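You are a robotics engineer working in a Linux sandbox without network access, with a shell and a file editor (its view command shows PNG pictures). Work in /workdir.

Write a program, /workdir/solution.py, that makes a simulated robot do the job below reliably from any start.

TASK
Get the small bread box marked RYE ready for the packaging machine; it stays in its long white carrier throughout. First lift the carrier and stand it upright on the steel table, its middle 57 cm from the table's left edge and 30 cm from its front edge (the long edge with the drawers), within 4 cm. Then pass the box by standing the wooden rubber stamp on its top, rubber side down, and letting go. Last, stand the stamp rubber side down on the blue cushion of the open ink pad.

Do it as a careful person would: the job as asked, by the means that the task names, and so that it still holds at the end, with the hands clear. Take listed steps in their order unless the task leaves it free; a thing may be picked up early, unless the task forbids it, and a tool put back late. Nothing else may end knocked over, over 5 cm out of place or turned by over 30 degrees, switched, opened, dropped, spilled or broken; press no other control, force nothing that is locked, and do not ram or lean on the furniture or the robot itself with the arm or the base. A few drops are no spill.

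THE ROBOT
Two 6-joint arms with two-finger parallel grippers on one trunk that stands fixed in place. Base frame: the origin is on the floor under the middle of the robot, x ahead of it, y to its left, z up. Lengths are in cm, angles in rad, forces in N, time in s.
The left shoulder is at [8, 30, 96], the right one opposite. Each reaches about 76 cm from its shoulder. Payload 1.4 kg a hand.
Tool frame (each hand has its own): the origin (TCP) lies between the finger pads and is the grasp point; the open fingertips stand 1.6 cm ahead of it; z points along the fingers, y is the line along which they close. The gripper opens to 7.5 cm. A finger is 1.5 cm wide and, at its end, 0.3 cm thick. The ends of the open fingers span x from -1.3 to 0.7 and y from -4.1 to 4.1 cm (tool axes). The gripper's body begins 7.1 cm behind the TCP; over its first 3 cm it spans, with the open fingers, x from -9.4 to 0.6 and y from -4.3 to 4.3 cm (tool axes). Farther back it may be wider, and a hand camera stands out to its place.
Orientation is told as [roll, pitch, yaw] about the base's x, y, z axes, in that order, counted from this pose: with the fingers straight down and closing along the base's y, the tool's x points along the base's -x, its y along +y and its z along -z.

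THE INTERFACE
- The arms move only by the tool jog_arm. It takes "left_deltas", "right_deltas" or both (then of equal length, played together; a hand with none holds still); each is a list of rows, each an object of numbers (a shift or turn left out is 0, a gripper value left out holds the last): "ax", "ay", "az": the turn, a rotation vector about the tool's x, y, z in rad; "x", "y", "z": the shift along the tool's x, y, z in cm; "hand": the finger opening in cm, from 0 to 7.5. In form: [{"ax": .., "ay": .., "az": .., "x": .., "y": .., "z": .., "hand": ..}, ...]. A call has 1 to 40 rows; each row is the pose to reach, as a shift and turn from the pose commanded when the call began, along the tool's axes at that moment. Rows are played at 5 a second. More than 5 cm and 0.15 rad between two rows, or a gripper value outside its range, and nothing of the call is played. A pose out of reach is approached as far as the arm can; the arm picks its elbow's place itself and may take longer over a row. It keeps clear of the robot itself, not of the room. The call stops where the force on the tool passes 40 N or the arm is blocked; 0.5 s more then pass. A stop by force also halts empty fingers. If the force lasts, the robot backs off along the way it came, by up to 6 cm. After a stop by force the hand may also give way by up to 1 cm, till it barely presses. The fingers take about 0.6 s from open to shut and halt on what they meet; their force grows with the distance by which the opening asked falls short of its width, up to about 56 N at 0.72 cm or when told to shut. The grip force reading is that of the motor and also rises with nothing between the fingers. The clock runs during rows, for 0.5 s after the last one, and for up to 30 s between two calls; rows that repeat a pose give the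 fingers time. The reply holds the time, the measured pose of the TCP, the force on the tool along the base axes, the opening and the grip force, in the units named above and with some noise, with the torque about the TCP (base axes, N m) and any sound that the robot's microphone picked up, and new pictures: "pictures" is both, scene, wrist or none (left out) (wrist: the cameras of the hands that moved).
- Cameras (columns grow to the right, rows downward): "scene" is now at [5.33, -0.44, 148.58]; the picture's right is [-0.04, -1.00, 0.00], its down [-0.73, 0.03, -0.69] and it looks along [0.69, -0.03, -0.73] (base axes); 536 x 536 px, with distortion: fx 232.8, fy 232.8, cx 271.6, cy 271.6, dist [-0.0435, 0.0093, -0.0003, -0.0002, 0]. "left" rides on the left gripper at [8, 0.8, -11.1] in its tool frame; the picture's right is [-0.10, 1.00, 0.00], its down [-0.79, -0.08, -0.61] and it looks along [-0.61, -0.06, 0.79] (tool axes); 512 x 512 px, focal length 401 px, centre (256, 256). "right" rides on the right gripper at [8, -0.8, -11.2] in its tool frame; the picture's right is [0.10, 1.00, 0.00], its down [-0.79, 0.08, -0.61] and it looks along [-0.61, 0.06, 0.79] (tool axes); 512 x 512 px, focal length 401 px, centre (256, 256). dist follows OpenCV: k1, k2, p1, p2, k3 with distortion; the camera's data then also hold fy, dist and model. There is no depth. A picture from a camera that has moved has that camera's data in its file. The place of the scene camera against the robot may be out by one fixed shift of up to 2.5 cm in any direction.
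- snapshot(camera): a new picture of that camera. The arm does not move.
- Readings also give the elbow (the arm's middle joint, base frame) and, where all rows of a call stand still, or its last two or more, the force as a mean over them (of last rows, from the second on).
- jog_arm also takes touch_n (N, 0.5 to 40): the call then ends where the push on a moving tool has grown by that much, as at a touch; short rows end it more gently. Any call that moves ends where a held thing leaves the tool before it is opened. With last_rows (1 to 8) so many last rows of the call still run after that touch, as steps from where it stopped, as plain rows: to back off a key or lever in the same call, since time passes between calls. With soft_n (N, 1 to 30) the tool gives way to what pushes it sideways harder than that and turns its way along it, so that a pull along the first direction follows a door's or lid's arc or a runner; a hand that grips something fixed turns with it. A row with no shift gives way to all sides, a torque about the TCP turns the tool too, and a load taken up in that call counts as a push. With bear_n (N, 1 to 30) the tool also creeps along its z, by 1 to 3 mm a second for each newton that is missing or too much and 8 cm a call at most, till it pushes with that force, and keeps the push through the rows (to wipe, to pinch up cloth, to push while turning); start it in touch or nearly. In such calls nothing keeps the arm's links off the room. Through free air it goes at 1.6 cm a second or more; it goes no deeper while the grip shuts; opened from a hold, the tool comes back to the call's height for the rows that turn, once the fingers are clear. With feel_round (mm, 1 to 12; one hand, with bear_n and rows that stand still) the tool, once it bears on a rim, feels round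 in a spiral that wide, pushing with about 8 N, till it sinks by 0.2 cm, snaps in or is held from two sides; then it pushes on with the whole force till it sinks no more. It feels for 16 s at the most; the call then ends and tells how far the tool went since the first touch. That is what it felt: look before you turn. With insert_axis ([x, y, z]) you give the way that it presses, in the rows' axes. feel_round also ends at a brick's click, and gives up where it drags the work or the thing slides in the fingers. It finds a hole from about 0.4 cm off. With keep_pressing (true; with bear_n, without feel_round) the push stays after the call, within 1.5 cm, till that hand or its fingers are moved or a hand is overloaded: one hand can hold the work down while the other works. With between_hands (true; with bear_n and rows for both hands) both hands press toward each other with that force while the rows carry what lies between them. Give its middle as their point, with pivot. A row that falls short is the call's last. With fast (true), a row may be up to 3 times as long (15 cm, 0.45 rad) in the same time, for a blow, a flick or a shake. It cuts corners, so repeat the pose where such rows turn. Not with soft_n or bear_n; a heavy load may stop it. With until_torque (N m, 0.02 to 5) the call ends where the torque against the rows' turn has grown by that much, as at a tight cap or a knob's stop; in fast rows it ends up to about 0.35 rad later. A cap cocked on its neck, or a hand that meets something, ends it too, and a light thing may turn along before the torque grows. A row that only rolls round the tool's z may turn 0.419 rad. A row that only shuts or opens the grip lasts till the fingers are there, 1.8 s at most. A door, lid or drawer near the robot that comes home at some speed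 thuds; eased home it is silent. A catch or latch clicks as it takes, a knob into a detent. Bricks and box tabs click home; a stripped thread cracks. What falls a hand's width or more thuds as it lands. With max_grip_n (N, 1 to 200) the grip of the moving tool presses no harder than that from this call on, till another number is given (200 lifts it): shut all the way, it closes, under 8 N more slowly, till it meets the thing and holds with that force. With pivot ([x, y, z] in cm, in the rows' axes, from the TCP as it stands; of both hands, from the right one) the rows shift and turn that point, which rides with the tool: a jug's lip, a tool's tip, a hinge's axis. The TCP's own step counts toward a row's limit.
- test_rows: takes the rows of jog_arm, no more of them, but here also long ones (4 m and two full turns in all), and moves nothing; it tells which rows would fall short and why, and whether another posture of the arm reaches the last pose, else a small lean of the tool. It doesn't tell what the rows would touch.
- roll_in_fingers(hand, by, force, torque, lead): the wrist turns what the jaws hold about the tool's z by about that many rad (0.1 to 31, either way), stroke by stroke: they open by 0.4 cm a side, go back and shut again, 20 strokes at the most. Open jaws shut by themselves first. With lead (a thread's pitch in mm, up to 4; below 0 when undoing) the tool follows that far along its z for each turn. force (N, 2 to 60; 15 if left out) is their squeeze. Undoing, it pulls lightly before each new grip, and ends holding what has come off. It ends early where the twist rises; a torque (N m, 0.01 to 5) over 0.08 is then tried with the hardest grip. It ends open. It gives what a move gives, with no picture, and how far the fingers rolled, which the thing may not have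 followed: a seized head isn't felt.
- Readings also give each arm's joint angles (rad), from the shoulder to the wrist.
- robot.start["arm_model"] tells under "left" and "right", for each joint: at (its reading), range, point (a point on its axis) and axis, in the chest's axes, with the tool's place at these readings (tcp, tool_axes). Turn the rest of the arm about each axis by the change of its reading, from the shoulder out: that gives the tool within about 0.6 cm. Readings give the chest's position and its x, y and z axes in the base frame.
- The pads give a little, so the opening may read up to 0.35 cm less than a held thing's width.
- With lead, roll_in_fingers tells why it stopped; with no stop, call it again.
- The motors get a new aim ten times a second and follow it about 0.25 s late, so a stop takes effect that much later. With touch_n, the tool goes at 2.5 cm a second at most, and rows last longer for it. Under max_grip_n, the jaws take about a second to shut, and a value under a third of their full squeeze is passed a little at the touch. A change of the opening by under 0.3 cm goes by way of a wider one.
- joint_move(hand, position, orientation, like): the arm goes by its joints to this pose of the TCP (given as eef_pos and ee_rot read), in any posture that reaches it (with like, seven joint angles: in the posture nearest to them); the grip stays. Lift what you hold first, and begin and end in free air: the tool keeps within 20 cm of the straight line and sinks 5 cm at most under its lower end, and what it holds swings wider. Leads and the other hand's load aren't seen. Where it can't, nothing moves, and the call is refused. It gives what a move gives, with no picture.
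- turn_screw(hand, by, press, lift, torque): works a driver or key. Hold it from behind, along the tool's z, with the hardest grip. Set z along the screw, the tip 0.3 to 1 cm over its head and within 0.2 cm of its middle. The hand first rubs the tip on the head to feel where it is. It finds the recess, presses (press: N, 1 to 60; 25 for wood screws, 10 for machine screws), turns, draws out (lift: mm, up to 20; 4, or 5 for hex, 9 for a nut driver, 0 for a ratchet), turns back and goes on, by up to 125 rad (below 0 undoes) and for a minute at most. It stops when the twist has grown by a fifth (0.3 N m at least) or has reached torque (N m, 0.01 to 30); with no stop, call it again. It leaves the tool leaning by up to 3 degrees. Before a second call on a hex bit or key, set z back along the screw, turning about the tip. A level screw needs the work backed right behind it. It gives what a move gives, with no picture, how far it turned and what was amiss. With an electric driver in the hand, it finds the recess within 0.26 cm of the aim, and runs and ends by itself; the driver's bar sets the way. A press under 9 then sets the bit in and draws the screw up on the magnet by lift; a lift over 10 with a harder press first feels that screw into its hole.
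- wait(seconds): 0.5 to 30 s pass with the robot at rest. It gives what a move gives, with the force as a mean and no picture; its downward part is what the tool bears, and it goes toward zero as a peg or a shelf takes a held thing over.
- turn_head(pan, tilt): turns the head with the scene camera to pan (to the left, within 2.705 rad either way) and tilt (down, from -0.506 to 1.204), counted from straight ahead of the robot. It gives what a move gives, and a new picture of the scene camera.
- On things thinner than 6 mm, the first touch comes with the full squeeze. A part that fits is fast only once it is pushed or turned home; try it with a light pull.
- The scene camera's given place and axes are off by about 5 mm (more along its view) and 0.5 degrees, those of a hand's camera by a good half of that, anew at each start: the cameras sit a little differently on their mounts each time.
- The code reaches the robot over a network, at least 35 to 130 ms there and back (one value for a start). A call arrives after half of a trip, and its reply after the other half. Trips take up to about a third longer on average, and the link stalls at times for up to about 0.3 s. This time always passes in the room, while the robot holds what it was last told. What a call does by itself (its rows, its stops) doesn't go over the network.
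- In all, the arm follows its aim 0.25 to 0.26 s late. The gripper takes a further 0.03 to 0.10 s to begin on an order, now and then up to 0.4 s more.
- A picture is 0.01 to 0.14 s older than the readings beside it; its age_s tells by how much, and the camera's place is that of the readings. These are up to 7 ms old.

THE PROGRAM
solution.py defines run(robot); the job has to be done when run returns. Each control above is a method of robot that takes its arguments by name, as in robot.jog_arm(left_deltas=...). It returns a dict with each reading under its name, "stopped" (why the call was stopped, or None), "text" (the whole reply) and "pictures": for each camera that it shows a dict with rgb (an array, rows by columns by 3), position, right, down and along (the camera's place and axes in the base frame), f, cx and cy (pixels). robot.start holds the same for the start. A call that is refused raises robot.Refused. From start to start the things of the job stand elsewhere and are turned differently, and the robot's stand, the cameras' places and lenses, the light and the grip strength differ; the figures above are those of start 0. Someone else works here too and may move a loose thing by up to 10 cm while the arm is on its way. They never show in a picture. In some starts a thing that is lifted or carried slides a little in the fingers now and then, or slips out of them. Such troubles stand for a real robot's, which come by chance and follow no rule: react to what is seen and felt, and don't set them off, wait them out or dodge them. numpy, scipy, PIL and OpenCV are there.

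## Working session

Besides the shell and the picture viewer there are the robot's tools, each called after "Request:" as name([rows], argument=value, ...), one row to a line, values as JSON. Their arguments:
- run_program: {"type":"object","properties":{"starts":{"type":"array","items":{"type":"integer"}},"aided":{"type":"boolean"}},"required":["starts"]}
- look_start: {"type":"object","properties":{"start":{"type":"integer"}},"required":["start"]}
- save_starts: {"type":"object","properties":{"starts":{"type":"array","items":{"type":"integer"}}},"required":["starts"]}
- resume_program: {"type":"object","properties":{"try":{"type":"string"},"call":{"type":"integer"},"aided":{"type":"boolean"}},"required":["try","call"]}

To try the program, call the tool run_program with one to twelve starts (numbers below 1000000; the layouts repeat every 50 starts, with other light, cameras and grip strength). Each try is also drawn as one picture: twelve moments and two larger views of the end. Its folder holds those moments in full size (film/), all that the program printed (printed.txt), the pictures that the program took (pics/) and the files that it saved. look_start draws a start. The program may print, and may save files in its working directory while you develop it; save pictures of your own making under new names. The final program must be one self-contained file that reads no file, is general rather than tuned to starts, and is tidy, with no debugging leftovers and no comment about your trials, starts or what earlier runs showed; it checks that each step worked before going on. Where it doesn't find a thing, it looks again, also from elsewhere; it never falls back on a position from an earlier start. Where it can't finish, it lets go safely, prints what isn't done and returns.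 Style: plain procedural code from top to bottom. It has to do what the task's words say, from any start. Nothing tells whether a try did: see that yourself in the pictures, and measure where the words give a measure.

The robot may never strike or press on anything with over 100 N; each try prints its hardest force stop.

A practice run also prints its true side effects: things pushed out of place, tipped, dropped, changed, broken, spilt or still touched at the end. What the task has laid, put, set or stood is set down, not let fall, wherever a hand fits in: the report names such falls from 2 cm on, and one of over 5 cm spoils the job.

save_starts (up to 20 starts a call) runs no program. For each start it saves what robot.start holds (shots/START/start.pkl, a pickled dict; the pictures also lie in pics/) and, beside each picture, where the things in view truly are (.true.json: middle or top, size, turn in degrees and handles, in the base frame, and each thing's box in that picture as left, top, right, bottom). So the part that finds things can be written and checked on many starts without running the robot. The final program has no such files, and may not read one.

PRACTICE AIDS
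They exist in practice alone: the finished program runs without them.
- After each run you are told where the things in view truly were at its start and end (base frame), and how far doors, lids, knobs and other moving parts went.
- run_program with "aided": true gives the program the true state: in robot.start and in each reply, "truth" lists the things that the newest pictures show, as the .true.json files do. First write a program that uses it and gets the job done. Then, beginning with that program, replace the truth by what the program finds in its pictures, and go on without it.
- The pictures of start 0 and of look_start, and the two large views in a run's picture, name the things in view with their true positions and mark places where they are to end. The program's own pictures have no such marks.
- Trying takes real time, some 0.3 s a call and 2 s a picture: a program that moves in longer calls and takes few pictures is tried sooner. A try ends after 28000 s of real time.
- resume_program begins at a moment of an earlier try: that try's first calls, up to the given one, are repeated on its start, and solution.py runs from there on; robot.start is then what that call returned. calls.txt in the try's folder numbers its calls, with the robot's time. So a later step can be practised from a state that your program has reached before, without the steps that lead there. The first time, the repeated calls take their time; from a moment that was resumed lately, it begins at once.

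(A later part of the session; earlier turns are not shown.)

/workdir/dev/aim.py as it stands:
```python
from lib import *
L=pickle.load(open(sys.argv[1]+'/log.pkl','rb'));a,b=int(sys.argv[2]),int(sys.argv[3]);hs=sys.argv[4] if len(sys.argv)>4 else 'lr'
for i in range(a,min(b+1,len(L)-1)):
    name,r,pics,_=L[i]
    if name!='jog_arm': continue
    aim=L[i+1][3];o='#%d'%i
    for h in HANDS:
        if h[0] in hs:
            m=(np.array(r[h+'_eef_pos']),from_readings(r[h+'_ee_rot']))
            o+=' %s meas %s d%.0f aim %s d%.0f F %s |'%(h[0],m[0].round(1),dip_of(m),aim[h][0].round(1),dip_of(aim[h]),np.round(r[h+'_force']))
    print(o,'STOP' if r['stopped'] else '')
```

```bash
cd /workdir/runs/018_start51; ls; grep -n "" calls.txt | head -90 | cut -c1-170; grep -v "^$" log.txt | head -70 | cut -c1-260
```

```text
calls.txt
film
film.png
log.pkl
log.txt
pics
printed.txt
solution.py
trace.pkl
1:1 1.8 s jog_arm
2:2 5.0 s jog_arm
3:3 7.2 s jog_arm
4:4 8.0 s joint_move
5:5 8.7 s joint_move
6:6 9.9 s turn_head
7:7 20.8 s jog_arm
8:8 20.8 s snapshot
9:9 21.5 s snapshot
10:10 21.7 s snapshot
11:11 25.5 s jog_arm
12:12 27.3 s jog_arm
13:13 29.1 s jog_arm
14:14 29.2 s snapshot
15:15 29.3 s snapshot
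16:16 31.5 s jog_arm
17:17 31.6 s snapshot
18:18 31.7 s snapshot
19:19 35.0 s jog_arm
20:20 36.6 s jog_arm
21:21 38.4 s jog_arm
22:22 41.0 s jog_arm
23:23 44.4 s jog_arm
24:24 45.5 s turn_head
25:25 52.8 s jog_arm
26:26 52.9 s snapshot
27:27 53.6 s snapshot
28:28 53.8 s snapshot
29:29 57.5 s jog_arm
30:30 59.3 s jog_arm
31:31 61.3 s jog_arm
32:32 61.4 s snapshot
33:33 61.5 s snapshot
34:34 63.8 s jog_arm
35:35 63.8 s snapshot
36:36 63.9 s snapshot
37:37 65.4 s jog_arm
38:38 65.5 s snapshot
39:39 65.6 s snapshot
40:40 67.2 s jog_arm
41:41 67.3 s snapshot
42:42 67.4 s snapshot
43:43 69.4 s jog_arm
44:44 69.5 s snapshot
45:45 69.6 s snapshot
46:46 71.4 s jog_arm
47:47 71.5 s snapshot
48:48 71.6 s snapshot
49:49 73.8 s jog_arm
50:50 73.9 s snapshot
51:51 74.0 s snapshot
52:52 76.9 s jog_arm
53:53 76.9 s snapshot
54:54 77.0 s snapshot
55:55 79.0 s jog_arm
56:56 80.5 s jog_arm
57:57 81.7 s jog_arm
58:58 83.5 s jog_arm
59:59 87.3 s jog_arm
60:60 91.5 s jog_arm
61:61 92.3 s joint_move
62:62 93.0 s joint_move
63:63 94.1 s turn_head
64:64 102.3 s jog_arm
65:65 102.4 s snapshot
66:66 102.8 s snapshot
67:67 103.0 s snapshot
68:68 111.9 s jog_arm
69:69 120.5 s jog_arm
70:70 122.2 s jog_arm
71:71 123.6 s jog_arm
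72:72 124.8 s jog_arm
73:73 128.8 s jog_arm
74:74 130.6 s jog_arm
75:75 130.6 s snapshot
76:76 130.7 s snapshot
77:77 133.8 s jog_arm
78:78 133.8 s snapshot
79:79 134.0 s snapshot
80:80 136.7 s jog_arm
81:81 138.9 s jog_arm
82:82 140.3 s jog_arm
83:83 142.0 s jog_arm
84:84 146.2 s jog_arm
85:85 150.2 s jog_arm
86:86 151.0 s joint_move
87:87 151.8 s joint_move
88:88 152.9 s turn_head
89:89 161.6 s jog_arm
90:90 161.6 s snapshot
      = walled loaf carrier [58.2, -15.1, 92.9] y0.0 t0
      = rubber stamp [55.0, 20.2, 89.9] y-166.0 t0
      = ink padT [72.4, 24.5, 87.4] y176.0 tNone
#1 l [39.7, 30.0, 97.0] dip 89 hd -0 q 1.33 Fz -2 w 7.50 t 2
#1 r [39.7, -29.7, 96.8] dip 89 hd 1 q 1.34 Fz -2 w 7.50 t 2
#2 l [39.7, 30.0, 109.9] dip 36 hd -0 q 1.91 Fz 4 w 7.50 t 5
#2 r [39.7, -29.7, 110.0] dip 36 hd 0 q 1.90 Fz 0 w 7.50 t 5
#3 l [28.1, 48.0, 110.2] dip 35 hd 25 q 1.98 Fz -1 w 7.50 t 7
#3 r [28.2, -48.0, 110.2] dip 35 hd -25 q 1.98 Fz -4 w 7.50 t 7
#4 joint_move ['left', [28.0, 48.0, 110.0], [2.7755575615628914e-17, -0.9599310885968811, 0.43633231299858233], [-0.831, -0.539, 0.0, 1.983, 0.77, 1.257, -0.234]]
#5 joint_move ['right', [28.0, -48.0, 110.0], [-2.7755575615628914e-17, -0.9599310885968811, -0.43633231299858233], [-0.829, -0.538, 0.0, 1.979, 0.777, 1.255, -0.234]]
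#6 turn_head [0.08, 0.87]
>> survey {carrier: <58.6 -14.8 86.0 y-0 t0>, lid: <59.2 -14.4 97.5 y-0 t0>, cushion: <73.0 24.9 87.4 y-1 t0>, boxes: (<86.6 26.5 86.0 y-1 t0>), stamp: <55.9 20.9 86.0 y16 t0>}
#7 l [44.8, -1.4, 101.4] dip 43 hd 0 q 1.28 Fz -4 w 7.50 t 21
#7 r [44.2, -27.4, 100.8] dip 44 hd -0 q 2.00 Fz -2 w 7.50 t 21
#8 snapshot ['scene']
#9 snapshot ['left']
#10 snapshot ['right']
>> carrier by hands {left: <58.2 -15.5 86.3 y-1 t1>, right: <57.9 -14.3 86.2 y3 t4>}
>> carry plan (<78.3 -13.0 86.0 y8 t0>, {left: <-3.0 19.0 11.7 y180 t105>, right: <-1.9 -18.6 12.2 y180 t100>})
#11 l [55.1, 3.5, 101.1] dip 16 hd -1 q 1.73 Fz 0 w 7.50 t 26
#11 r [56.5, -33.2, 101.4] dip 9 hd 3 q 2.20 Fz -1 w 7.50 t 26
      = bread block [90.0, -50.0, 91.9] yNone tNone
      = small white bread box [85.7, 26.0, 91.5] y-92.0 t0
#12 l [55.4, 3.4, 98.1] dip 15 hd -0 q 1.80 Fz 1 w 7.50 t 27
#12 r [56.8, -33.1, 98.4] dip 8 hd 3 q 2.25 Fz 3 w 7.50 t 27
#13 l [55.4, 3.7, 98.0] dip 15 hd 0 q 1.80 Fz 2 w 0.78 t 29
#13 r [56.8, -33.5, 98.4] dip 8 hd 2 q 2.25 Fz 4 w 0.82 t 29
      = walled loaf carrier [58.2, -15.2, 92.9] y0.0 t0
#14 snapshot ['left']
#15 snapshot ['right']
#16 l [55.5, 3.6, 99.2] dip 16 hd -0 q 1.76 Fz -7 w 0.78 t 32
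#16 r [56.9, -33.8, 99.6] dip 8 hd 0 q 2.23 Fz -10 w 0.78 t 32
      = walled loaf carrier [58.2, -15.5, 93.8] y0.0 t1
#17 snapshot ['left']
#18 snapshot ['right']
>> carry ({left: 3.52, right: 5.34}, {left: 0.04, right: 5.41})
#19 l [55.2, 3.4, 98.3] dip 15 hd -1 q 1.80 Fz 2 w 0.78 t 35
#19 r [56.2, -34.1, 99.0] dip 14 hd -0 q 2.19 Fz -9 w 0.78 t 35
      = walled loaf carrier [57.5, -15.6, 93.2] y-1.0 t2
#20 l [55.2, 3.4, 98.3] dip 15 hd -1 q 1.80 Fz -1 w 0.78 t 37
#20 r [56.1, -34.1, 98.7] dip 14 hd -0 q 2.19 Fz -1 w 0.78 t 37
      = walled loaf carrier [57.5, -15.7, 93.2] y-1.0 t2
#21 l [55.2, 3.4, 98.3] dip 15 hd -1 q 1.80 Fz -0 w 7.48 t 38
#21 r [56.1, -34.1, 98.8] dip 14 hd -0 q 2.19 Fz -0 w 7.50 t 38
      = walled loaf carrier [57.5, -15.7, 92.9] y-1.0 t0
#22 l [43.4, 3.3, 105.2] dip 15 hd -1 q 1.99 Fz -1 w 7.48 t 41
#22 r [44.4, -34.1, 106.0] dip 14 hd -0 q 2.39 Fz 0 w 7.50 t 41
#23 l [28.0, 48.0, 109.8] dip 35 hd 25 q 2.00 Fz -3 w 7.48 t 44
#23 r [28.1, -48.0, 109.9] dip 35 hd -25 q 1.99 Fz -3 w 7.50 t 44
#24 turn_head [0.08, 0.87]
>> survey {carrier: <57.2 -15.2 86.0 y-1 t0>, lid: <57.7 -14.9 97.5 y-0 t0>, cushion: <72.2 25.0 87.4 y-2 t0>, boxes: (<85.8 26.5 86.0 y-1 t0>), stamp: <55.1 20.9 86.0 y16 t0>}
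#25 l [43.5, -1.9, 101.3] dip 43 hd -1 q 1.31 Fz -3 w 7.48 t 53
#25 r [42.6, -27.6, 100.6] dip 44 hd -1 q 2.06 Fz -2 w 7.50 t 53
#26 snapshot ['scene']
#27 snapshot ['left']
#28 snapshot ['right']
>> carrier by hands {left: <57.6 -16.0 86.2 y-1 t1>, right: <57.4 -14.9 86.4 y1 t4>}
>> carry plan (<78.8 -13.3 86.0 y8 t0>, {left: <-3.0 19.0 11.7 y180 t105>, right: <-1.9 -18.6 12.2 y180 t100>})
#29 l [54.5, 3.1, 101.0] dip 15 hd -1 q 1.76 Fz 0 w 7.48 t 58
#29 r [55.6, -33.6, 101.4] dip 9 hd 2 q 2.22 Fz -2 w 7.50 t 58
#30 l [54.7, 2.8, 97.9] dip 14 hd -1 q 1.82 Fz 4 w 7.48 t 59
#30 r [56.0, -33.6, 98.5] dip 9 hd 2 q 2.27 Fz 4 w 7.50 t 59
#31 l [54.8, 3.1, 97.8] dip 14 hd -0 q 1.82 Fz 2 w 0.78 t 61
#31 r [56.0, -34.1, 98.4] dip 9 hd 0 q 2.27 Fz 2 w 0.78 t 61
      = walled loaf carrier [57.6, -15.8, 92.9] y-1.0 t0
#32 snapshot ['left']
#33 snapshot ['right']
#34 l [54.9, 2.9, 99.2] dip 14 hd -1 q 1.79 Fz -9 w 0.78 t 64
#34 r [56.1, -34.5, 99.7] dip 9 hd -1 q 2.25 Fz -10 w 0.78 t 64
```

```bash
cd /workdir/runs/018_start51; grep -v "^$" log.txt | sed -n 70,220p | grep -v snapshot | cut -c1-220
```

```text
#34 r [56.1, -34.5, 99.7] dip 9 hd -1 q 2.25 Fz -10 w 0.78 t 64
      = walled loaf carrier [57.6, -16.1, 93.9] y-1.0 t0
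>> carry ({left: 3.62, right: 5.30}, {left: 0.00, right: 0.04})
#37 l [54.9, 2.9, 101.0] dip 15 hd -1 q 1.75 Fz -8 w 0.78 t 65
#37 r [56.1, -34.5, 101.4] dip 9 hd -1 q 2.21 Fz -10 w 0.78 t 65
      = walled loaf carrier [57.5, -16.1, 95.6] y-1.0 t1
>> carry ({left: 3.62, right: 5.30}, {left: 0.00, right: 0.03})
#40 l [58.5, 3.4, 102.5] dip 13 hd 1 q 1.58 Fz -7 w 0.78 t 67
#40 r [60.6, -34.0, 103.0] dip 8 hd 1 q 2.00 Fz -6 w 0.78 t 67
      = walled loaf carrier [61.7, -15.7, 97.3] y1.0 t1
>> carry ({left: 3.62, right: 5.30}, {left: 0.00, right: 0.00})
#43 l [62.3, 3.7, 102.1] dip 13 hd 2 q 1.40 Fz -8 w 0.78 t 69
#43 r [65.2, -33.6, 102.6] dip 8 hd 2 q 1.79 Fz -6 w 0.78 t 69
      = walled loaf carrier [65.9, -15.3, 96.9] y2.0 t1
      = walled loaf carrier [65.9, -15.4, 96.9] y2.0 t1
>> carry ({left: 3.62, right: 5.30}, {left: 0.01, right: 0.01})
#46 l [66.1, 4.0, 102.3] dip 13 hd 3 q 1.17 Fz -6 w 0.78 t 71
#46 r [70.0, -33.2, 102.9] dip 7 hd 3 q 1.52 Fz -6 w 0.78 t 71
      = walled loaf carrier [70.2, -15.0, 97.0] y3.0 t1
>> carry ({left: 3.62, right: 5.30}, {left: 0.00, right: 0.01})
#49 l [69.9, 4.3, 101.9] dip 13 hd 5 q 0.84 Fz -8 w 0.78 t 74
#49 r [74.6, -32.8, 102.4] dip 8 hd 4 q 1.20 Fz -6 w 0.78 t 74
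      = walled loaf carrier [74.4, -14.6, 96.5] y4.0 t0
>> carry ({left: 3.62, right: 5.30}, {left: 0.01, right: 0.00})
#52 l [72.3, 5.4, 101.8] dip 13 hd 6 q 0.59 Fz -7 w 0.78 t 77
#52 r [78.1, -31.5, 102.5] dip 7 hd 6 q 0.90 Fz -7 w 0.78 t 77
      = walled loaf carrier [77.4, -13.4, 96.5] y6.0 t1
>> carry ({left: 3.62, right: 5.30}, {left: 0.06, right: 0.02})
#55 l [72.1, 5.3, 98.4] dip 17 hd 6 q 0.59 Fz -0 w 0.78 t 79
#55 r [78.1, -31.7, 98.9] dip 11 hd 6 q 0.90 Fz -0 w 0.77 t 79
   TEXT stopped in row 4 (right hand): the arm was blocked; the commanded pose is now the measured one
      = walled loaf carrier [77.1, -13.4, 93.1] y6.0 t2
#56 l [72.4, 5.2, 98.1] dip 15 hd 6 q 0.63 Fz 1 w 0.78 t 80
#56 r [78.3, -31.8, 98.7] dip 9 hd 6 q 0.92 Fz 0 w 0.78 t 80
      = walled loaf carrier [77.5, -13.5, 92.9] y6.0 t0
#57 l [72.5, 5.2, 98.0] dip 15 hd 6 q 0.63 Fz -3 w 0.78 t 82
#57 r [78.3, -31.8, 98.7] dip 9 hd 6 q 0.92 Fz -1 w 0.78 t 82
#58 l [72.9, 5.1, 98.9] dip 13 hd 6 q 0.64 Fz 0 w 7.48 t 84
#58 r [78.5, -31.8, 99.4] dip 8 hd 6 q 0.92 Fz -0 w 7.50 t 84
#59 l [61.2, 4.0, 105.9] dip 13 hd 6 q 1.32 Fz 0 w 7.48 t 87
#59 r [66.9, -33.1, 106.1] dip 8 hd 6 q 1.61 Fz 1 w 7.50 t 87
#60 l [27.9, 48.1, 110.1] dip 35 hd 25 q 1.99 Fz -2 w 7.48 t 92
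#60 r [28.1, -48.2, 109.4] dip 35 hd -25 q 2.01 Fz -2 w 7.50 t 92
#61 joint_move ['left', [28.0, 48.0, 110.0], [2.7755575615628914e-17, -0.9599310885968811, 0.43633231299858233], [-0.853, -0.545, 0.0, 1.99, 0.773, 1.229, -0.241]]
#62 joint_move ['right', [28.0, -48.0, 110.0], [-2.7755575615628914e-17, -0.9599310885968811, -0.43633231299858233], [-0.85, -0.541, 0.0, 2.014, 0.747, 1.232, -0.234]]
#63 turn_head [0.08, 0.87]
>> survey {carrier: <78.2 -13.7 86.0 y6 t0>, lid: <78.8 -13.3 97.5 y6 t0>, cushion: <73.0 24.4 87.4 y-2 t0>, boxes: (<86.6 26.0 86.0 y-1 t0>), stamp: <55.9 20.4 86.0 y16 t0>}
#64 l [56.1, 2.0, 101.4] dip 42 hd 6 q 0.69 Fz -4 w 7.48 t 102
#64 r [65.4, -27.8, 101.5] dip 42 hd 5 q 0.83 Fz -3 w 7.50 t 102
>> carrier by hands {left: <77.4 -14.0 86.0 y5 t1>, right: <77.0 -12.5 86.4 y9 t4>}
>> carry plan (<78.2 -13.2 86.0 y8 t0>, {left: <-3.0 19.0 11.7 y180 t105>, right: <-1.9 -18.6 12.2 y180 t100>})
#68 l [60.1, 4.3, 104.2] dip 38 hd 5 q 0.38 Fz -2 w 7.48 t 112
#68 r [67.8, -32.3, 104.3] dip 37 hd 7 q 0.56 Fz 3 w 7.50 t 112
#69 l [72.1, 4.5, 101.8] dip 14 hd 5 q 0.50 Fz -2 w 7.48 t 120
#69 r [77.6, -31.5, 102.6] dip 8 hd 9 q 0.91 Fz -1 w 7.50 t 120
#70 l [72.4, 4.5, 101.5] dip 14 hd 5 q 0.46 Fz -0 w 7.48 t 122
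#70 r [78.1, -31.4, 102.4] dip 8 hd 9 q 0.86 Fz -1 w 7.50 t 122
#71 l [72.6, 4.8, 101.2] dip 14 hd 5 q 0.46 Fz 1 w 7.48 t 124
#71 r [78.1, -31.3, 102.2] dip 8 hd 9 q 0.87 Fz 2 w 7.50 t 124
#72 r [78.1, -31.3, 101.4] dip 8 hd 9 q 0.88 Fz -0 w 7.50 t 125
#73 l [73.1, 4.6, 97.8] dip 13 hd 5 q 0.66 Fz 1 w 7.48 t 129
#73 r [78.3, -31.3, 98.5] dip 7 hd 9 q 0.97 Fz 2 w 7.50 t 129
#74 l [73.2, 4.9, 97.8] dip 13 hd 6 q 0.66 Fz 1 w 0.78 t 131
#74 r [78.4, -31.7, 98.6] dip 7 hd 8 q 0.97 Fz 2 w 0.82 t 131
      = walled loaf carrier [77.5, -13.6, 92.9] y6.0 t0
#77 l [73.0, 5.1, 99.8] dip 13 hd 6 q 0.57 Fz -8 w 0.78 t 134
#77 r [78.6, -32.0, 100.3] dip 6 hd 7 q 0.92 Fz -8 w 0.78 t 134
      = walled loaf carrier [77.5, -13.5, 94.3] y7.0 t1
>> carry ({left: -1.07, right: -0.02}, {left: 0.00, right: 0.00})
#80 l [72.3, 5.4, 98.8] dip 17 hd 7 q 0.50 Fz -2 w 0.78 t 137
#80 r [78.1, -31.7, 99.2] dip 10 hd 7 q 0.91 Fz -1 w 0.77 t 137
   TEXT stopped in row 8 (right hand): the arm was blocked; the commanded pose is now the measured one
      = walled loaf carrier [76.6, -13.2, 93.5] y7.0 t3
#81 l [72.8, 5.2, 98.2] dip 15 hd 6 q 0.56 Fz 1 w 0.78 t 139
#81 r [78.3, -31.9, 99.0] dip 9 hd 7 q 0.93 Fz 0 w 0.78 t 139
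      = walled loaf carrier [77.1, -13.5, 93.1] y6.0 t2
#82 l [72.9, 5.2, 98.2] dip 15 hd 6 q 0.57 Fz -1 w 0.78 t 140
#82 r [78.4, -32.0, 99.0] dip 9 hd 6 q 0.93 Fz -2 w 0.78 t 140
      = walled loaf carrier [77.2, -13.6, 93.1] y6.0 t1
#83 l [73.2, 5.0, 99.0] dip 13 hd 6 q 0.56 Fz -1 w 7.50 t 142
#83 r [78.6, -32.0, 99.8] dip 7 hd 7 q 0.92 Fz -2 w 7.50 t 142
      = walled loaf carrier [77.2, -13.6, 92.9] y6.0 t0
#84 l [61.6, 3.9, 106.2] dip 12 hd 6 q 1.30 Fz 2 w 7.50 t 146
#84 r [66.9, -33.4, 107.0] dip 6 hd 6 q 1.60 Fz 1 w 7.50 t 146
#85 l [28.0, 48.1, 109.5] dip 33 hd 25 q 2.03 Fz -3 w 7.50 t 150
#85 r [28.1, -48.0, 109.5] dip 34 hd -25 q 2.03 Fz 0 w 7.50 t 150
#86 joint_move ['left', [28.0, 48.0, 110.0], [2.7755575615628914e-17, -0.9599310885968811, 0.43633231299858233], [-0.869, -0.559, 0.0, 2.032, 0.731, 1.201, -0.227]]
#87 joint_move ['right', [28.0, -48.0, 110.0], [-2.7755575615628914e-17, -0.9599310885968811, -0.43633231299858233], [-0.852, -0.56, 0.0, 2.032, 0.73, 1.225, -0.225]]
#88 turn_head [0.08, 0.87]
>> survey {carrier: <77.0 -13.4 86.0 y6 t0>, lid: <77.6 -13.0 97.5 y7 t0>, cushion: <72.1 24.8 87.4 y-1 t0>, boxes: (<85.8 26.4 86.0 y-1 t0>), stamp: <55.0 20.8 86.0 y16 t0>}
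#89 l [55.7, 1.7, 101.5] dip 43 hd 6 q 0.67 Fz -4 w 7.50 t 162
#89 r [64.3, -27.6, 101.4] dip 42 hd 6 q 0.95 Fz -2 w 7.50 t 162
>> carrier by hands {left: <77.2 -14.0 86.0 y6 t1>, right: <76.8 -12.6 86.5 y9 t4>}
>> carry plan (<78.5 -13.4 86.0 y8 t0>, {left: <-3.0 19.0 11.7 y180 t105>, right: <-1.9 -18.6 12.2 y180 t100>})
#93 l [59.5, 4.1, 104.3] dip 38 hd 6 q 0.39 Fz -0 w 7.50 t 171
#93 r [67.4, -32.5, 104.5] dip 38 hd 7 q 0.53 Fz 3 w 7.50 t 171
#94 l [71.9, 4.4, 101.7] dip 14 hd 6 q 0.50 Fz -2 w 7.50 t 180
#94 r [77.4, -31.5, 102.7] dip 8 hd 9 q 0.92 Fz -2 w 7.50 t 180
#95 l [72.2, 4.4, 101.4] dip 14 hd 6 q 0.45 Fz 2 w 7.50 t 181
#95 r [77.8, -31.5, 102.4] dip 8 hd 9 q 0.88 Fz -1 w 7.50 t 181
#96 l [72.2, 4.5, 100.5] dip 15 hd 6 q 0.48 Fz 0 w 7.50 t 183
#96 r [77.8, -31.4, 102.1] dip 8 hd 9 q 0.89 Fz 2 w 7.50 t 183
#97 l [72.7, 4.4, 97.8] dip 13 hd 6 q 0.69 Fz 3 w 7.50 t 186
#97 r [77.9, -31.3, 98.5] dip 8 hd 9 q 0.98 Fz 2 w 7.50 t 186
#98 l [72.7, 4.8, 97.8] dip 13 hd 6 q 0.69 Fz 2 w 0.78 t 188
#98 r [78.0, -31.8, 98.5] dip 8 hd 8 q 0.98 Fz 2 w 0.82 t 188
      = walled loaf carrier [77.3, -13.6, 92.9] y6.0 t0
#101 l [72.1, 5.2, 98.3] dip 16 hd 7 q 0.61 Fz -2 w 0.78 t 191
#101 r [77.8, -31.9, 98.9] dip 10 hd 7 q 0.94 Fz -1 w 0.77 t 191
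   TEXT stopped in row 10 (right hand): the arm was blocked; the commanded pose is now the measured one
      = walled loaf carrier [76.7, -13.4, 93.1] y7.0 t2
#102 l [72.1, 5.2, 98.3] dip 16 hd 7 q 0.61 Fz -1 w 0.78 t 192
#102 r [77.8, -31.8, 98.9] dip 10 hd 7 q 0.94 Fz -1 w 0.78 t 192
#103 l [72.6, 5.0, 99.1] dip 14 hd 7 q 0.62 Fz -0 w 7.50 t 194
#103 r [78.0, -31.8, 99.6] dip 8 hd 7 q 0.94 Fz -1 w 7.50 t 194
      = walled loaf carrier [76.7, -13.4, 92.9] y7.0 t0
#104 l [60.8, 3.7, 106.2] dip 14 hd 6 q 1.28 Fz 2 w 7.50 t 198
#104 r [66.3, -33.4, 106.6] dip 8 hd 7 q 1.61 Fz 1 w 7.50 t 198
#105 l [28.1, 48.2, 110.1] dip 34 hd 25 q 1.99 Fz -3 w 7.50 t 202
#105 r [28.0, -48.2, 109.6] dip 35 hd -25 q 2.01 Fz -3 w 7.50 t 202
#106 joint_move ['left', [28.0, 48.0, 110.0], [2.7755575615628914e-17, -0.9599310885968811, 0.43633231299858233], [-0.852, -0.541, 0.0, 1.993, 0.759, 1.227, -0.239]]
#107 joint_move ['right', [28.0, -48.0, 110.0], [-2.7755575615628914e-17, -0.9599310885968811, -0.43633231299858233], [-0.852, -0.546, 0.0, 2.011, 0.754, 1.232, -0.234]]
#108 turn_head [0.08, 0.87]
>> survey {carrier: <76.4 -13.2 86.0 y7 t0>, lid: <77.1 -12.8 97.5 y7 t0>, cushion: <72.1 24.8 87.4 y-2 t0>, boxes: (<85.7 26.4 86.0 y-1 t0>), stamp: <55.0 20.7 86.0 y16 t0>}
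#109 l [55.4, 1.6, 101.5] dip 42 hd 7 q 0.70 Fz -4 w 7.50 t 213
```

```bash
cd /workdir/dev; python3 aim.py ../runs/018_start51 34 90
```

```text
#34 l meas [54.9  2.9 99.2] d14 aim [ 55.9   2.3 105.5] d6 F [-2.  0. -9.] | r meas [ 56.1 -34.5  99.7] d9 aim [ 57.2 -34.2 106.9] d-3 F [  2.  -0. -10.] | 
#37 l meas [ 54.9   2.9 101. ] d15 aim [ 55.8   2.4 107.4] d6 F [-0.  0. -8.] | r meas [ 56.1 -34.5 101.4] d9 aim [ 57.1 -34.2 108.8] d-3 F [  0.   0. -10.] | 
#40 l meas [ 58.5   3.4 102.5] d13 aim [ 59.6   2.8 108. ] d5 F [-6.  5. -7.] | r meas [ 60.6 -34.  103. ] d8 aim [ 61.7 -33.8 109.4] d-3 F [-6.  1. -6.] | 
#43 l meas [ 62.3   3.7 102.1] d13 aim [ 63.4   3.2 107.9] d5 F [-14.   8.  -8.] | r meas [ 65.2 -33.6 102.6] d8 aim [ 66.3 -33.4 109.4] d-4 F [-7. -0. -6.] | 
#46 l meas [ 66.1   4.  102.3] d13 aim [ 67.1   3.7 108. ] d5 F [-7.  5. -6.] | r meas [ 70.  -33.2 102.9] d7 aim [ 70.9 -32.9 109.6] d-4 F [-6.  0. -6.] | 
#49 l meas [ 69.9   4.3 101.9] d13 aim [ 70.8   4.1 108. ] d5 F [-11.   5.  -8.] | r meas [ 74.6 -32.8 102.4] d8 aim [ 75.4 -32.5 109.7] d-4 F [-10.   0.  -6.] | 
#52 l meas [ 72.3   5.4 101.8] d13 aim [ 73.1   5.3 108. ] d5 F [-12.   6.  -7.] | r meas [ 78.1 -31.5 102.5] d7 aim [ 78.6 -31.2 109.9] d-4 F [-11.   1.  -7.] | 
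#55 l meas [72.1  5.3 98.4] d17 aim [72.1  5.3 98.4] d17 F [-0. -0. -0.] | r meas [ 78.1 -31.7  98.9] d11 aim [ 78.1 -31.7  98.9] d11 F [ 0.  0. -0.] | STOP
#56 l meas [72.4  5.2 98.1] d15 aim [72.1  5.3 97.4] d17 F [ 8. -5.  1.] | r meas [ 78.3 -31.8  98.7] d9 aim [ 78.1 -31.7  97.9] d11 F [ 1. -0.  0.] | 
#57 l meas [72.5  5.2 98. ] d15 aim [72.4  5.2 98.1] d15 F [-16.   7.  -3.] | r meas [ 78.3 -31.8  98.7] d9 aim [ 78.3 -31.8  98.7] d9 F [-3.  1. -1.] | 
#58 l meas [72.9  5.1 98.9] d13 aim [72.9  5.1 98.9] d13 F [ 6. -3.  0.] | r meas [ 78.5 -31.8  99.4] d8 aim [ 78.5 -31.8  99.4] d8 F [ 2.  0. -0.] | 
#59 l meas [ 61.2   4.  105.9] d13 aim [ 61.    3.8 105.9] d13 F [ 7. -4.  0.] | r meas [ 66.9 -33.1 106.1] d8 aim [ 66.6 -33.  106.4] d8 F [ 7. -1.  1.] | 
#60 l meas [ 27.9  48.1 110.1] d35 aim [ 28.  48. 110.] d35 F [-0. -1. -2.] | r meas [ 28.1 -48.2 109.4] d35 aim [ 28. -48. 110.] d35 F [ 1.  0. -2.] | 
#64 l meas [ 56.1   2.  101.4] d42 aim [ 56.    1.8 101. ] d43 F [-7.  6. -4.] | r meas [ 65.4 -27.8 101.5] d42 aim [ 65.5 -27.5 101. ] d43 F [-9.  0. -3.] | 
#68 l meas [ 60.1   4.3 104.2] d38 aim [ 60.3   4.6 104.1] d38 F [-6.  4. -2.] | r meas [ 67.8 -32.3 104.3] d37 aim [ 67.7 -32.3 105. ] d36 F [11. -0.  3.] | 
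#69 l meas [ 72.1   4.5 101.8] d14 aim [ 72.3   4.7 101.1] d15 F [-11.   5.  -2.] | r meas [ 77.6 -31.5 102.6] d8 aim [ 77.7 -31.3 101.9] d8 F [-9.  0. -1.] | 
#70 l meas [ 72.4   4.5 101.5] d14 aim [ 72.6   4.7 100.8] d15 F [-7.  4. -0.] | r meas [ 78.1 -31.4 102.4] d8 aim [ 78.1 -31.3 101.6] d8 F [-9.  0. -1.] | 
#71 l meas [ 72.6   4.8 101.2] d14 aim [ 72.8   4.9 100.2] d15 F [-4.  1.  1.] | r meas [ 78.1 -31.3 102.2] d8 aim [ 78.2 -31.1 101. ] d8 F [1. 0. 2.] | 
#72 l meas [ 72.6   4.8 101.2] d14 aim [ 72.8   4.9 100.2] d15 F [-0. -1.  1.] | r meas [ 78.1 -31.3 101.4] d8 aim [ 78.3 -31.1 100.6] d8 F [-11.   0.  -0.] | 
#73 l meas [73.1  4.6 97.8] d13 aim [72.8  4.9 96.5] d15 F [ 2. -2.  1.] | r meas [ 78.3 -31.3  98.5] d7 aim [ 78.3 -31.1  96.9] d8 F [5. 0. 2.] | 
#74 l meas [73.2  4.9 97.8] d13 aim [72.8  4.9 96.5] d15 F [ 2. -0.  1.] | r meas [ 78.4 -31.7  98.6] d7 aim [ 78.3 -31.1  96.9] d8 F [-3.  1.  2.] | 
#77 l meas [73.   5.1 99.8] d13 aim [ 73.8   4.6 107.4] d2 F [-9.  4. -8.] | r meas [ 78.6 -32.  100.3] d6 aim [ 78.8 -31.8 109.3] d-6 F [-15.   1.  -8.] | 
#80 l meas [72.3  5.4 98.8] d17 aim [72.3  5.4 98.8] d17 F [ 0. -1. -2.] | r meas [ 78.1 -31.7  99.2] d10 aim [ 78.1 -31.7  99.2] d10 F [-1.  0. -1.] | STOP
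#81 l meas [72.8  5.2 98.2] d15 aim [72.3  5.4 97.3] d17 F [ 7. -4.  1.] | r meas [ 78.3 -31.9  99. ] d9 aim [ 78.1 -31.7  98.1] d10 F [0. 0. 0.] | 
#82 l meas [72.9  5.2 98.2] d15 aim [72.8  5.2 98.2] d15 F [ 4. -3. -1.] | r meas [ 78.4 -32.   99. ] d9 aim [ 78.3 -31.9  99. ] d9 F [-2.  1. -2.] | 
#83 l meas [73.2  5.  99. ] d13 aim [73.2  5.  99. ] d13 F [-2.  1. -1.] | r meas [ 78.6 -32.   99.8] d7 aim [ 78.6 -32.   99.8] d7 F [-2. -0. -2.] | 
#84 l meas [ 61.6   3.9 106.2] d12 aim [ 61.3   3.8 106. ] d13 F [ 5. -4.  2.] | r meas [ 66.9 -33.4 107. ] d6 aim [ 66.7 -33.4 106.8] d7 F [ 5. -1.  1.] | 
#85 l meas [ 28.   48.1 109.5] d33 aim [ 28.  48. 110.] d35 F [-0. -3. -3.] | r meas [ 28.1 -48.  109.5] d34 aim [ 28. -48. 110.] d35 F [0. 0. 0.] | 
#89 l meas [ 55.7   1.7 101.5] d43 aim [ 55.6   1.5 101. ] d43 F [-8.  6. -4.] | r meas [ 64.3 -27.6 101.4] d42 aim [ 64.4 -27.3 101. ] d43 F [-7. -0. -2.] | 
```

```bash
cd /workdir/runs; grep -c "blocked" */log.txt | grep -v ":0"; ls | wc -l; ls | tr '\n' ' '; cd ../dev; grep -n "9.0 \* step" ../runs/*/solution.py | cut -d: -f1 | tr '\n' ' '
```

```text
011_start1/log.txt:1
014_start18/log.txt:2
017_start18/log.txt:1
017_start19/log.txt:1
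018_start19/log.txt:6
018_start51/log.txt:9
51
002_start1 004_start0 005_start0 006_start1 007_start2 007_start3 008_start3 008_start4 009_start3 010_start0 010_start1 010_start2 010_start4 010_start5 010_start6 011_start1 011_start10 011_start11 011_start12 011_start13 011_start14 011_start15 011_start7 011_start8 011_start9 012_start14 013_start14 014_start1 014_start12 014_start16 014_start17 014_start18 014_start9 015_start18 016_start18 017_start18 017_start19 017_start20 017_start21 017_start22 017_start23 017_start24 017_start25 018_start19 018_start21 018_start26 018_start27 018_start28 018_start29 018_start50 018_start51 ../runs/017_start18/solution.py ../runs/017_start19/solution.py ../runs/017_start20/solution.py ../runs/017_start21/solution.py ../runs/017_start22/solution.py ../runs/017_start23/solution.py ../runs/017_start24/solution.py ../runs/017_start25/solution.py ../runs/018_start19/solution.py ../runs/018_start21/solution.py ../runs/018_start26/solution.py ../runs/018_start27/solution.py ../runs/018_start28/solution.py ../runs/018_start29/solution.py ../runs/018_start50/solution.py ../runs/018_start51/solution.py 
```

```bash
cd /workdir/dev; grep -n -B6 -A3 "left the tool" ../runs/018_start19/log.txt | cut -c1-200; grep -n "carry plan\|walled.*t0$\|TEXT\|>> survey" ../runs/018_start19/log.txt | cut -c1-110 | awk '/walled/{l=$0;next}{if(l)print l;l="";print}' | head -60
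```

```text
33-#17 l [49.8, -1.2, 96.6] dip 17 hd -4 q 1.82 Fz -8 w 0.78 t 31
34-#17 r [52.0, -39.4, 104.6] dip 10 hd 0 q 2.23 Fz -2 w 0.00 t 31
35-      = walled loaf carrier [51.9, -20.7, 93.1] y0.0 t1
36-#18 snapshot ['left']
37->> carry ({left: 2.97, right: 2.92}, {left: 0.04, right: 3.60})
38-#19 l [49.6, -1.1, 96.0] dip 18 hd -5 q 1.83 Fz -1 w 0.78 t 32
39:   TEXT stopped in row 2 (right hand): the held thing left the tool; the commanded pose is now the measured one
40-      = walled loaf carrier [51.8, -20.6, 92.9] y0.0 t0
41-#20 l [49.6, -1.1, 96.0] dip 18 hd -5 q 1.83 Fz -1 w 0.78 t 33
42-#20 r [51.8, -39.4, 104.1] dip 11 hd -0 q 2.23 Fz -2 w 0.00 t 33
1:      = walled loaf carrier [51.9, -20.1, 92.9] y0.0 t0
14:>> survey {carrier: <52.4 -19.8 86.0 y-0 t0>, lid: <52.9 -19.3 97.5 y-0 t0>, cushion: <60.4 11.5 87.4 y89 t
21:>> carry plan (<74.4 -18.7 86.0 y4 t0>, {left: <-3.0 19.0 11.7 y180 t105>, right: <-1.9 -18.6 11.5 y180 t11
30:      = walled loaf carrier [52.0, -20.4, 92.9] y0.0 t0
39:   TEXT stopped in row 2 (right hand): the held thing left the tool; the commanded pose is now the measured
40:      = walled loaf carrier [51.8, -20.6, 92.9] y0.0 t0
51:>> survey {carrier: <51.7 -20.8 86.0 y-0 t0>, lid: <52.1 -20.4 97.5 y1 t0>, cushion: <59.9 11.0 87.4 y89 t0
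58:>> carry plan (<74.5 -18.7 86.0 y4 t0>, {left: <-3.0 19.0 11.7 y180 t105>, right: <-1.9 -18.6 11.5 y180 t11
113:      = walled loaf carrier [72.9, -17.7, 96.4] y5.0 t0
119:   TEXT stopped in row 8 (right hand): the arm was blocked; the commanded pose is now the measured one
129:      = walled loaf carrier [72.9, -18.1, 92.9] y5.0 t0
137:>> survey {carrier: <73.1 -18.3 86.0 y5 t0>, lid: <73.6 -17.7 97.5 y4 t0>, cushion: <59.9 11.0 87.4 y89 t0
144:>> carry plan (<74.1 -19.4 86.0 y4 t0>, {left: <-3.0 19.0 11.7 y180 t105>, right: <-1.9 -18.6 11.5 y180 t1
156:      = walled loaf carrier [73.0, -18.4, 92.9] y4.0 t0
161:   TEXT stopped in row 9 (right hand): the arm was blocked; the commanded pose is now the measured one
167:      = walled loaf carrier [72.7, -18.4, 92.9] y4.0 t0
175:>> survey {carrier: <72.2 -19.0 86.0 y4 t0>, lid: <72.8 -18.6 97.5 y4 t0>, cushion: <59.2 10.6 87.4 y89 t0
182:>> carry plan (<74.1 -19.2 86.0 y4 t0>, {left: <-3.0 19.0 11.7 y180 t105>, right: <-1.9 -18.6 11.5 y180 t1
193:      = walled loaf carrier [72.9, -18.7, 92.9] y4.0 t0
204:   TEXT stopped in row 11 (right hand): the arm was blocked; the commanded pose is now the measured one
213:      = walled loaf carrier [72.2, -18.4, 92.9] y4.0 t0
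221:>> survey {carrier: <72.0 -19.1 86.0 y4 t0>, lid: <72.5 -18.7 97.5 y4 t0>, cushion: <59.5 10.5 87.4 y89 t0
228:>> carry plan (<74.0 -19.3 86.0 y4 t0>, {left: <-3.0 19.0 11.7 y180 t105>, right: <-1.9 -18.6 11.5 y180 t1
239:      = walled loaf carrier [72.3, -18.9, 92.9] y4.0 t0
244:   TEXT stopped in row 9 (right hand): the arm was blocked; the commanded pose is now the measured one
250:      = walled loaf carrier [72.1, -19.0, 92.9] y4.0 t0
258:>> survey {carrier: <71.7 -19.8 86.0 y4 t0>, lid: <72.2 -19.4 97.5 y3 t0>, cushion: <59.4 10.4 87.4 y89 t0
265:>> carry plan (<74.1 -19.4 86.0 y4 t0>, {left: <-3.0 19.0 11.7 y180 t105>, right: <-1.9 -18.6 11.5 y180 t1
276:      = walled loaf carrier [72.4, -19.4, 92.9] y3.0 t0
288:   TEXT stopped in row 5 (right hand): the arm was blocked; the commanded pose is now the measured one
301:      = walled loaf carrier [72.1, -19.9, 92.9] y3.0 t0
309:>> survey {carrier: <71.5 -20.5 86.0 y3 t0>, lid: <72.0 -20.2 97.5 y2 t0>, cushion: <59.1 10.6 87.4 y89 t0
316:>> carry plan (<74.3 -19.4 86.0 y4 t0>, {left: <-3.0 19.0 11.7 y180 t105>, right: <-1.9 -18.6 11.5 y180 t1
326:      = walled loaf carrier [72.2, -20.2, 92.9] y3.0 t0
350:   TEXT stopped in row 4 (right hand): the arm was blocked; the commanded pose is now the measured one
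360:      = walled loaf carrier [73.0, -17.9, 92.9] y5.0 t0
368:>> survey {carrier: <72.6 -18.6 86.0 y4 t0>, lid: <73.1 -18.3 97.5 y4 t0>, cushion: <59.3 10.6 87.4 y89 t0
371:>> survey {carrier: <72.6 -18.6 86.0 y4 t0>, lid: <73.1 -18.3 97.5 y5 t0>, cushion: <59.4 10.6 87.4 y89 t0
416:>> survey {carrier: <72.5 -18.6 86.0 y4 t0>, lid: <73.2 -18.2 97.5 y4 t0>, cushion: <59.3 10.5 87.4 y90 t0
467:>> survey {carrier: <72.5 -18.6 86.0 y4 t0>, lid: <73.2 -18.2 97.5 y4 t0>, boxes: (<82.0 21.0 86.0 y-4 t0>
```

```bash
cd /workdir/dev; sed -n 52,137p ../runs/018_start19/log.txt | grep -v snapshot | cut -c1-200; python3 aim.py ../runs/018_start19 33 62; cat ../runs/018_start19/printed.txt
```

```text
#26 l [37.8, -7.5, 101.3] dip 42 hd 0 q 1.17 Fz -2 w 7.48 t 51
#26 r [37.3, -33.1, 101.0] dip 44 hd -1 q 2.19 Fz 1 w 7.50 t 51
>> carrier by hands {left: <51.7 -20.6 84.0 y-4 t8>, right: <51.8 -20.9 86.1 y-0 t1>}
>> carry plan (<74.5 -18.7 86.0 y4 t0>, {left: <-3.0 19.0 11.7 y180 t105>, right: <-1.9 -18.6 11.5 y180 t110>})
#30 l [49.7, -1.4, 98.7] dip 18 hd -4 q 1.76 Fz -1 w 7.48 t 55
#30 r [49.2, -39.4, 99.6] dip 21 hd -0 q 2.26 Fz -0 w 7.50 t 55
#31 r [50.0, -39.5, 100.7] dip 20 hd -0 q 2.22 Fz -3 w 7.50 t 56
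#32 l [50.0, -1.6, 95.8] dip 18 hd -4 q 1.82 Fz 2 w 7.48 t 58
#32 r [50.1, -39.6, 97.5] dip 20 hd -0 q 2.30 Fz 2 w 7.50 t 58
#33 l [50.0, -1.4, 95.9] dip 17 hd -3 q 1.82 Fz 3 w 0.80 t 60
#33 r [50.1, -39.5, 97.5] dip 20 hd -0 q 2.30 Fz 3 w 0.80 t 60
      = walled loaf carrier [51.8, -20.9, 92.9] y0.0 t0
#36 l [49.8, -1.5, 96.7] dip 18 hd -4 q 1.80 Fz -8 w 0.78 t 62
#36 r [50.1, -39.5, 98.8] dip 21 hd -0 q 2.26 Fz -8 w 0.80 t 62
      = walled loaf carrier [51.6, -21.1, 93.7] y0.0 t1
>> carry ({left: 3.11, right: 2.92}, {left: 0.00, right: 0.05})
#39 l [49.9, -1.5, 98.6] dip 19 hd -5 q 1.75 Fz -10 w 0.78 t 64
#39 r [50.0, -39.5, 100.6] dip 21 hd -1 q 2.21 Fz -8 w 0.80 t 64
      = walled loaf carrier [51.6, -21.2, 95.5] y0.0 t1
>> carry ({left: 3.11, right: 2.92}, {left: 0.02, right: 0.05})
#42 l [53.3, -1.0, 100.0] dip 18 hd -4 q 1.61 Fz -8 w 0.78 t 65
#42 r [53.7, -39.0, 101.4] dip 21 hd 0 q 2.06 Fz -6 w 0.80 t 65
      = walled loaf carrier [55.1, -20.6, 96.7] y0.0 t1
>> carry ({left: 3.11, right: 2.92}, {left: 0.02, right: 0.05})
#45 l [56.7, -0.8, 100.0] dip 18 hd -3 q 1.47 Fz -8 w 0.78 t 67
#45 r [57.7, -38.7, 101.5] dip 21 hd 1 q 1.90 Fz -6 w 0.80 t 67
      = walled loaf carrier [58.9, -20.3, 96.7] y1.0 t1
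>> carry ({left: 3.11, right: 2.92}, {left: 0.01, right: 0.04})
#48 l [60.2, -0.5, 99.8] dip 18 hd -2 q 1.30 Fz -8 w 0.78 t 69
#48 r [61.8, -38.5, 101.2] dip 21 hd 2 q 1.71 Fz -5 w 0.80 t 69
      = walled loaf carrier [62.6, -20.0, 96.5] y2.0 t1
>> carry ({left: 3.11, right: 2.92}, {left: 0.02, right: 0.05})
#51 l [63.9, -0.1, 99.9] dip 17 hd -1 q 1.09 Fz -7 w 0.78 t 71
#51 r [66.0, -38.1, 101.6] dip 20 hd 3 q 1.49 Fz -6 w 0.80 t 71
      = walled loaf carrier [66.6, -19.6, 96.7] y3.0 t0
>> carry ({left: 3.11, right: 2.92}, {left: 0.02, right: 0.05})
#54 l [67.5, 0.0, 99.7] dip 18 hd -1 q 0.77 Fz -10 w 0.78 t 73
#54 r [69.9, -37.8, 101.4] dip 20 hd 3 q 1.24 Fz -6 w 0.80 t 73
      = walled loaf carrier [70.4, -19.3, 96.4] y3.0 t0
>> carry ({left: 3.11, right: 2.92}, {left: 0.04, right: 0.06})
#57 l [70.0, 1.2, 99.9] dip 17 hd 1 q 0.46 Fz -5 w 0.78 t 78
#57 r [73.0, -36.4, 101.5] dip 20 hd 5 q 1.00 Fz -5 w 0.80 t 78
      = walled loaf carrier [72.9, -17.7, 96.4] y5.0 t0
>> carry ({left: 3.11, right: 2.92}, {left: 0.03, right: 0.07})
#60 l [69.4, 1.2, 96.4] dip 21 hd 0 q 0.56 Fz -3 w 0.80 t 80
#60 r [72.6, -36.5, 98.0] dip 24 hd 5 q 1.03 Fz -2 w 0.78 t 80
   TEXT stopped in row 8 (right hand): the arm was blocked; the commanded pose is now the measured one
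      = walled loaf carrier [72.4, -17.8, 93.1] y5.0 t2
#61 l [69.5, 1.2, 96.2] dip 20 hd 0 q 0.59 Fz 0 w 0.78 t 82
#61 r [72.8, -36.6, 97.9] dip 23 hd 5 q 1.04 Fz -1 w 0.80 t 82
      = walled loaf carrier [72.7, -18.0, 93.0] y5.0 t1
#62 l [69.7, 1.1, 96.3] dip 20 hd 0 q 0.58 Fz -1 w 0.78 t 84
#62 r [72.8, -36.7, 97.9] dip 23 hd 5 q 1.04 Fz -2 w 0.80 t 84
      = walled loaf carrier [72.8, -18.1, 93.0] y5.0 t1
#63 l [70.2, 0.8, 97.9] dip 17 hd 1 q 0.57 Fz 1 w 7.46 t 85
#63 r [73.3, -36.8, 98.8] dip 21 hd 4 q 1.04 Fz -2 w 7.46 t 85
      = walled loaf carrier [72.9, -18.1, 92.9] y5.0 t0
#64 l [58.5, 0.9, 104.3] dip 18 hd 0 q 1.29 Fz 1 w 7.46 t 90
#64 r [61.5, -37.6, 106.0] dip 20 hd 4 q 1.59 Fz 1 w 7.46 t 90
#65 l [28.0, 48.0, 110.1] dip 34 hd 25 q 1.99 Fz -3 w 7.46 t 94
#65 r [28.0, -48.1, 109.7] dip 34 hd -25 q 2.01 Fz -2 w 7.46 t 94
#66 joint_move ['left', [28.0, 48.0, 110.0], [2.7755575615628914e-17, -0.9599310885968811, 0.43633231299858233], [-0.838, -0.545, 0.0, 1.991, 0.766, 1.248, -0.23]]
#67 joint_move ['right', [28.0, -48.0, 110.0], [-2.7755575615628914e-17, -0.9599310885968811, -0.43633231299858233], [-0.852, -0.548, 0.0, 2.011, 0.75, 1.229, -0.227]]
#68 turn_head [0.08, 0.87]
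>> survey {carrier: <73.1 -18.3 86.0 y5 t0>, lid: <73.6 -17.7 97.5 y4 t0>, cushion: <59.9 11.0 87.4 y89 t0>, boxes: (<82.6 21.5 86.0 y-3 t0>, <85.6 -54.9 86.0 y-15 t0>), stamp: <50.9 15.7 86.0 y124 t0
#33 l meas [50.  -1.4 95.9] d18 aim [50.  -1.5 95. ] d18 F [-2.  1.  3.] | r meas [ 50.1 -39.5  97.5] d20 aim [ 50.5 -39.7  97.7] d19 F [-2.  1.  3.] | 
#36 l meas [49.8 -1.5 96.7] d18 aim [ 51.1  -2.5 102.8] d10 F [ 0.  0. -8.] | r meas [ 50.1 -39.5  98.8] d21 aim [ 51.8 -40.  105. ] d10 F [-4.  1. -8.] | 
#39 l meas [49.9 -1.5 98.6] d19 aim [ 51.   -2.4 104.9] d10 F [ -1.  -0. -10.] | r meas [ 50.  -39.5 100.6] d21 aim [ 51.7 -40.  107. ] d10 F [ 0. -1. -8.] | 
#42 l meas [ 53.3  -1.  100. ] d18 aim [ 54.6  -2.  105.6] d10 F [-5.  5. -8.] | r meas [ 53.7 -39.  101.4] d21 aim [ 55.7 -39.6 107.5] d10 F [-4. -0. -6.] | 
#45 l meas [ 56.7  -0.8 100. ] d18 aim [ 58.2  -1.6 105.8] d9 F [-9.  6. -8.] | r meas [ 57.7 -38.7 101.5] d21 aim [ 59.7 -39.2 107.7] d10 F [-6.  1. -6.] | 
#48 l meas [60.2 -0.5 99.8] d18 aim [ 61.7  -1.2 105.9] d9 F [-8.  5. -8.] | r meas [ 61.8 -38.5 101.2] d21 aim [ 63.7 -38.8 107.9] d9 F [-6.  1. -5.] | 
#51 l meas [63.9 -0.1 99.9] d18 aim [ 65.2  -0.8 106.2] d9 F [-7.  4. -7.] | r meas [ 66.  -38.1 101.6] d20 aim [ 67.7 -38.5 108.3] d9 F [-8.  1. -6.] | 
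#54 l meas [67.5  0.  99.7] d18 aim [ 68.6  -0.4 106.3] d8 F [-18.  12. -10.] | r meas [ 69.9 -37.8 101.4] d20 aim [ 71.6 -38.1 108.5] d9 F [-6.  0. -6.] | 
#57 l meas [70.   1.2 99.9] d17 aim [ 70.9   0.8 106.4] d8 F [ 1. -2. -5.] | r meas [ 73.  -36.4 101.5] d20 aim [ 74.4 -36.9 108.7] d9 F [-2.  0. -5.] | 
#60 l meas [69.4  1.2 96.4] d21 aim [69.4  1.2 96.4] d21 F [-10.   5.  -3.] | r meas [ 72.6 -36.5  98. ] d24 aim [ 72.6 -36.5  98. ] d24 F [-2.  2. -2.] | STOP
#61 l meas [69.5  1.2 96.2] d20 aim [69.4  1.2 95.4] d21 F [-4.  2.  0.] | r meas [ 72.8 -36.6  97.9] d23 aim [ 72.6 -36.5  97.1] d24 F [ 1.  0. -1.] | 
#62 l meas [69.7  1.1 96.3] d20 aim [69.5  1.2 96.2] d20 F [-3.  0. -1.] | r meas [ 72.8 -36.7  97.9] d23 aim [ 72.8 -36.6  97.9] d23 F [-4.  1. -2.] | 
Done.
```

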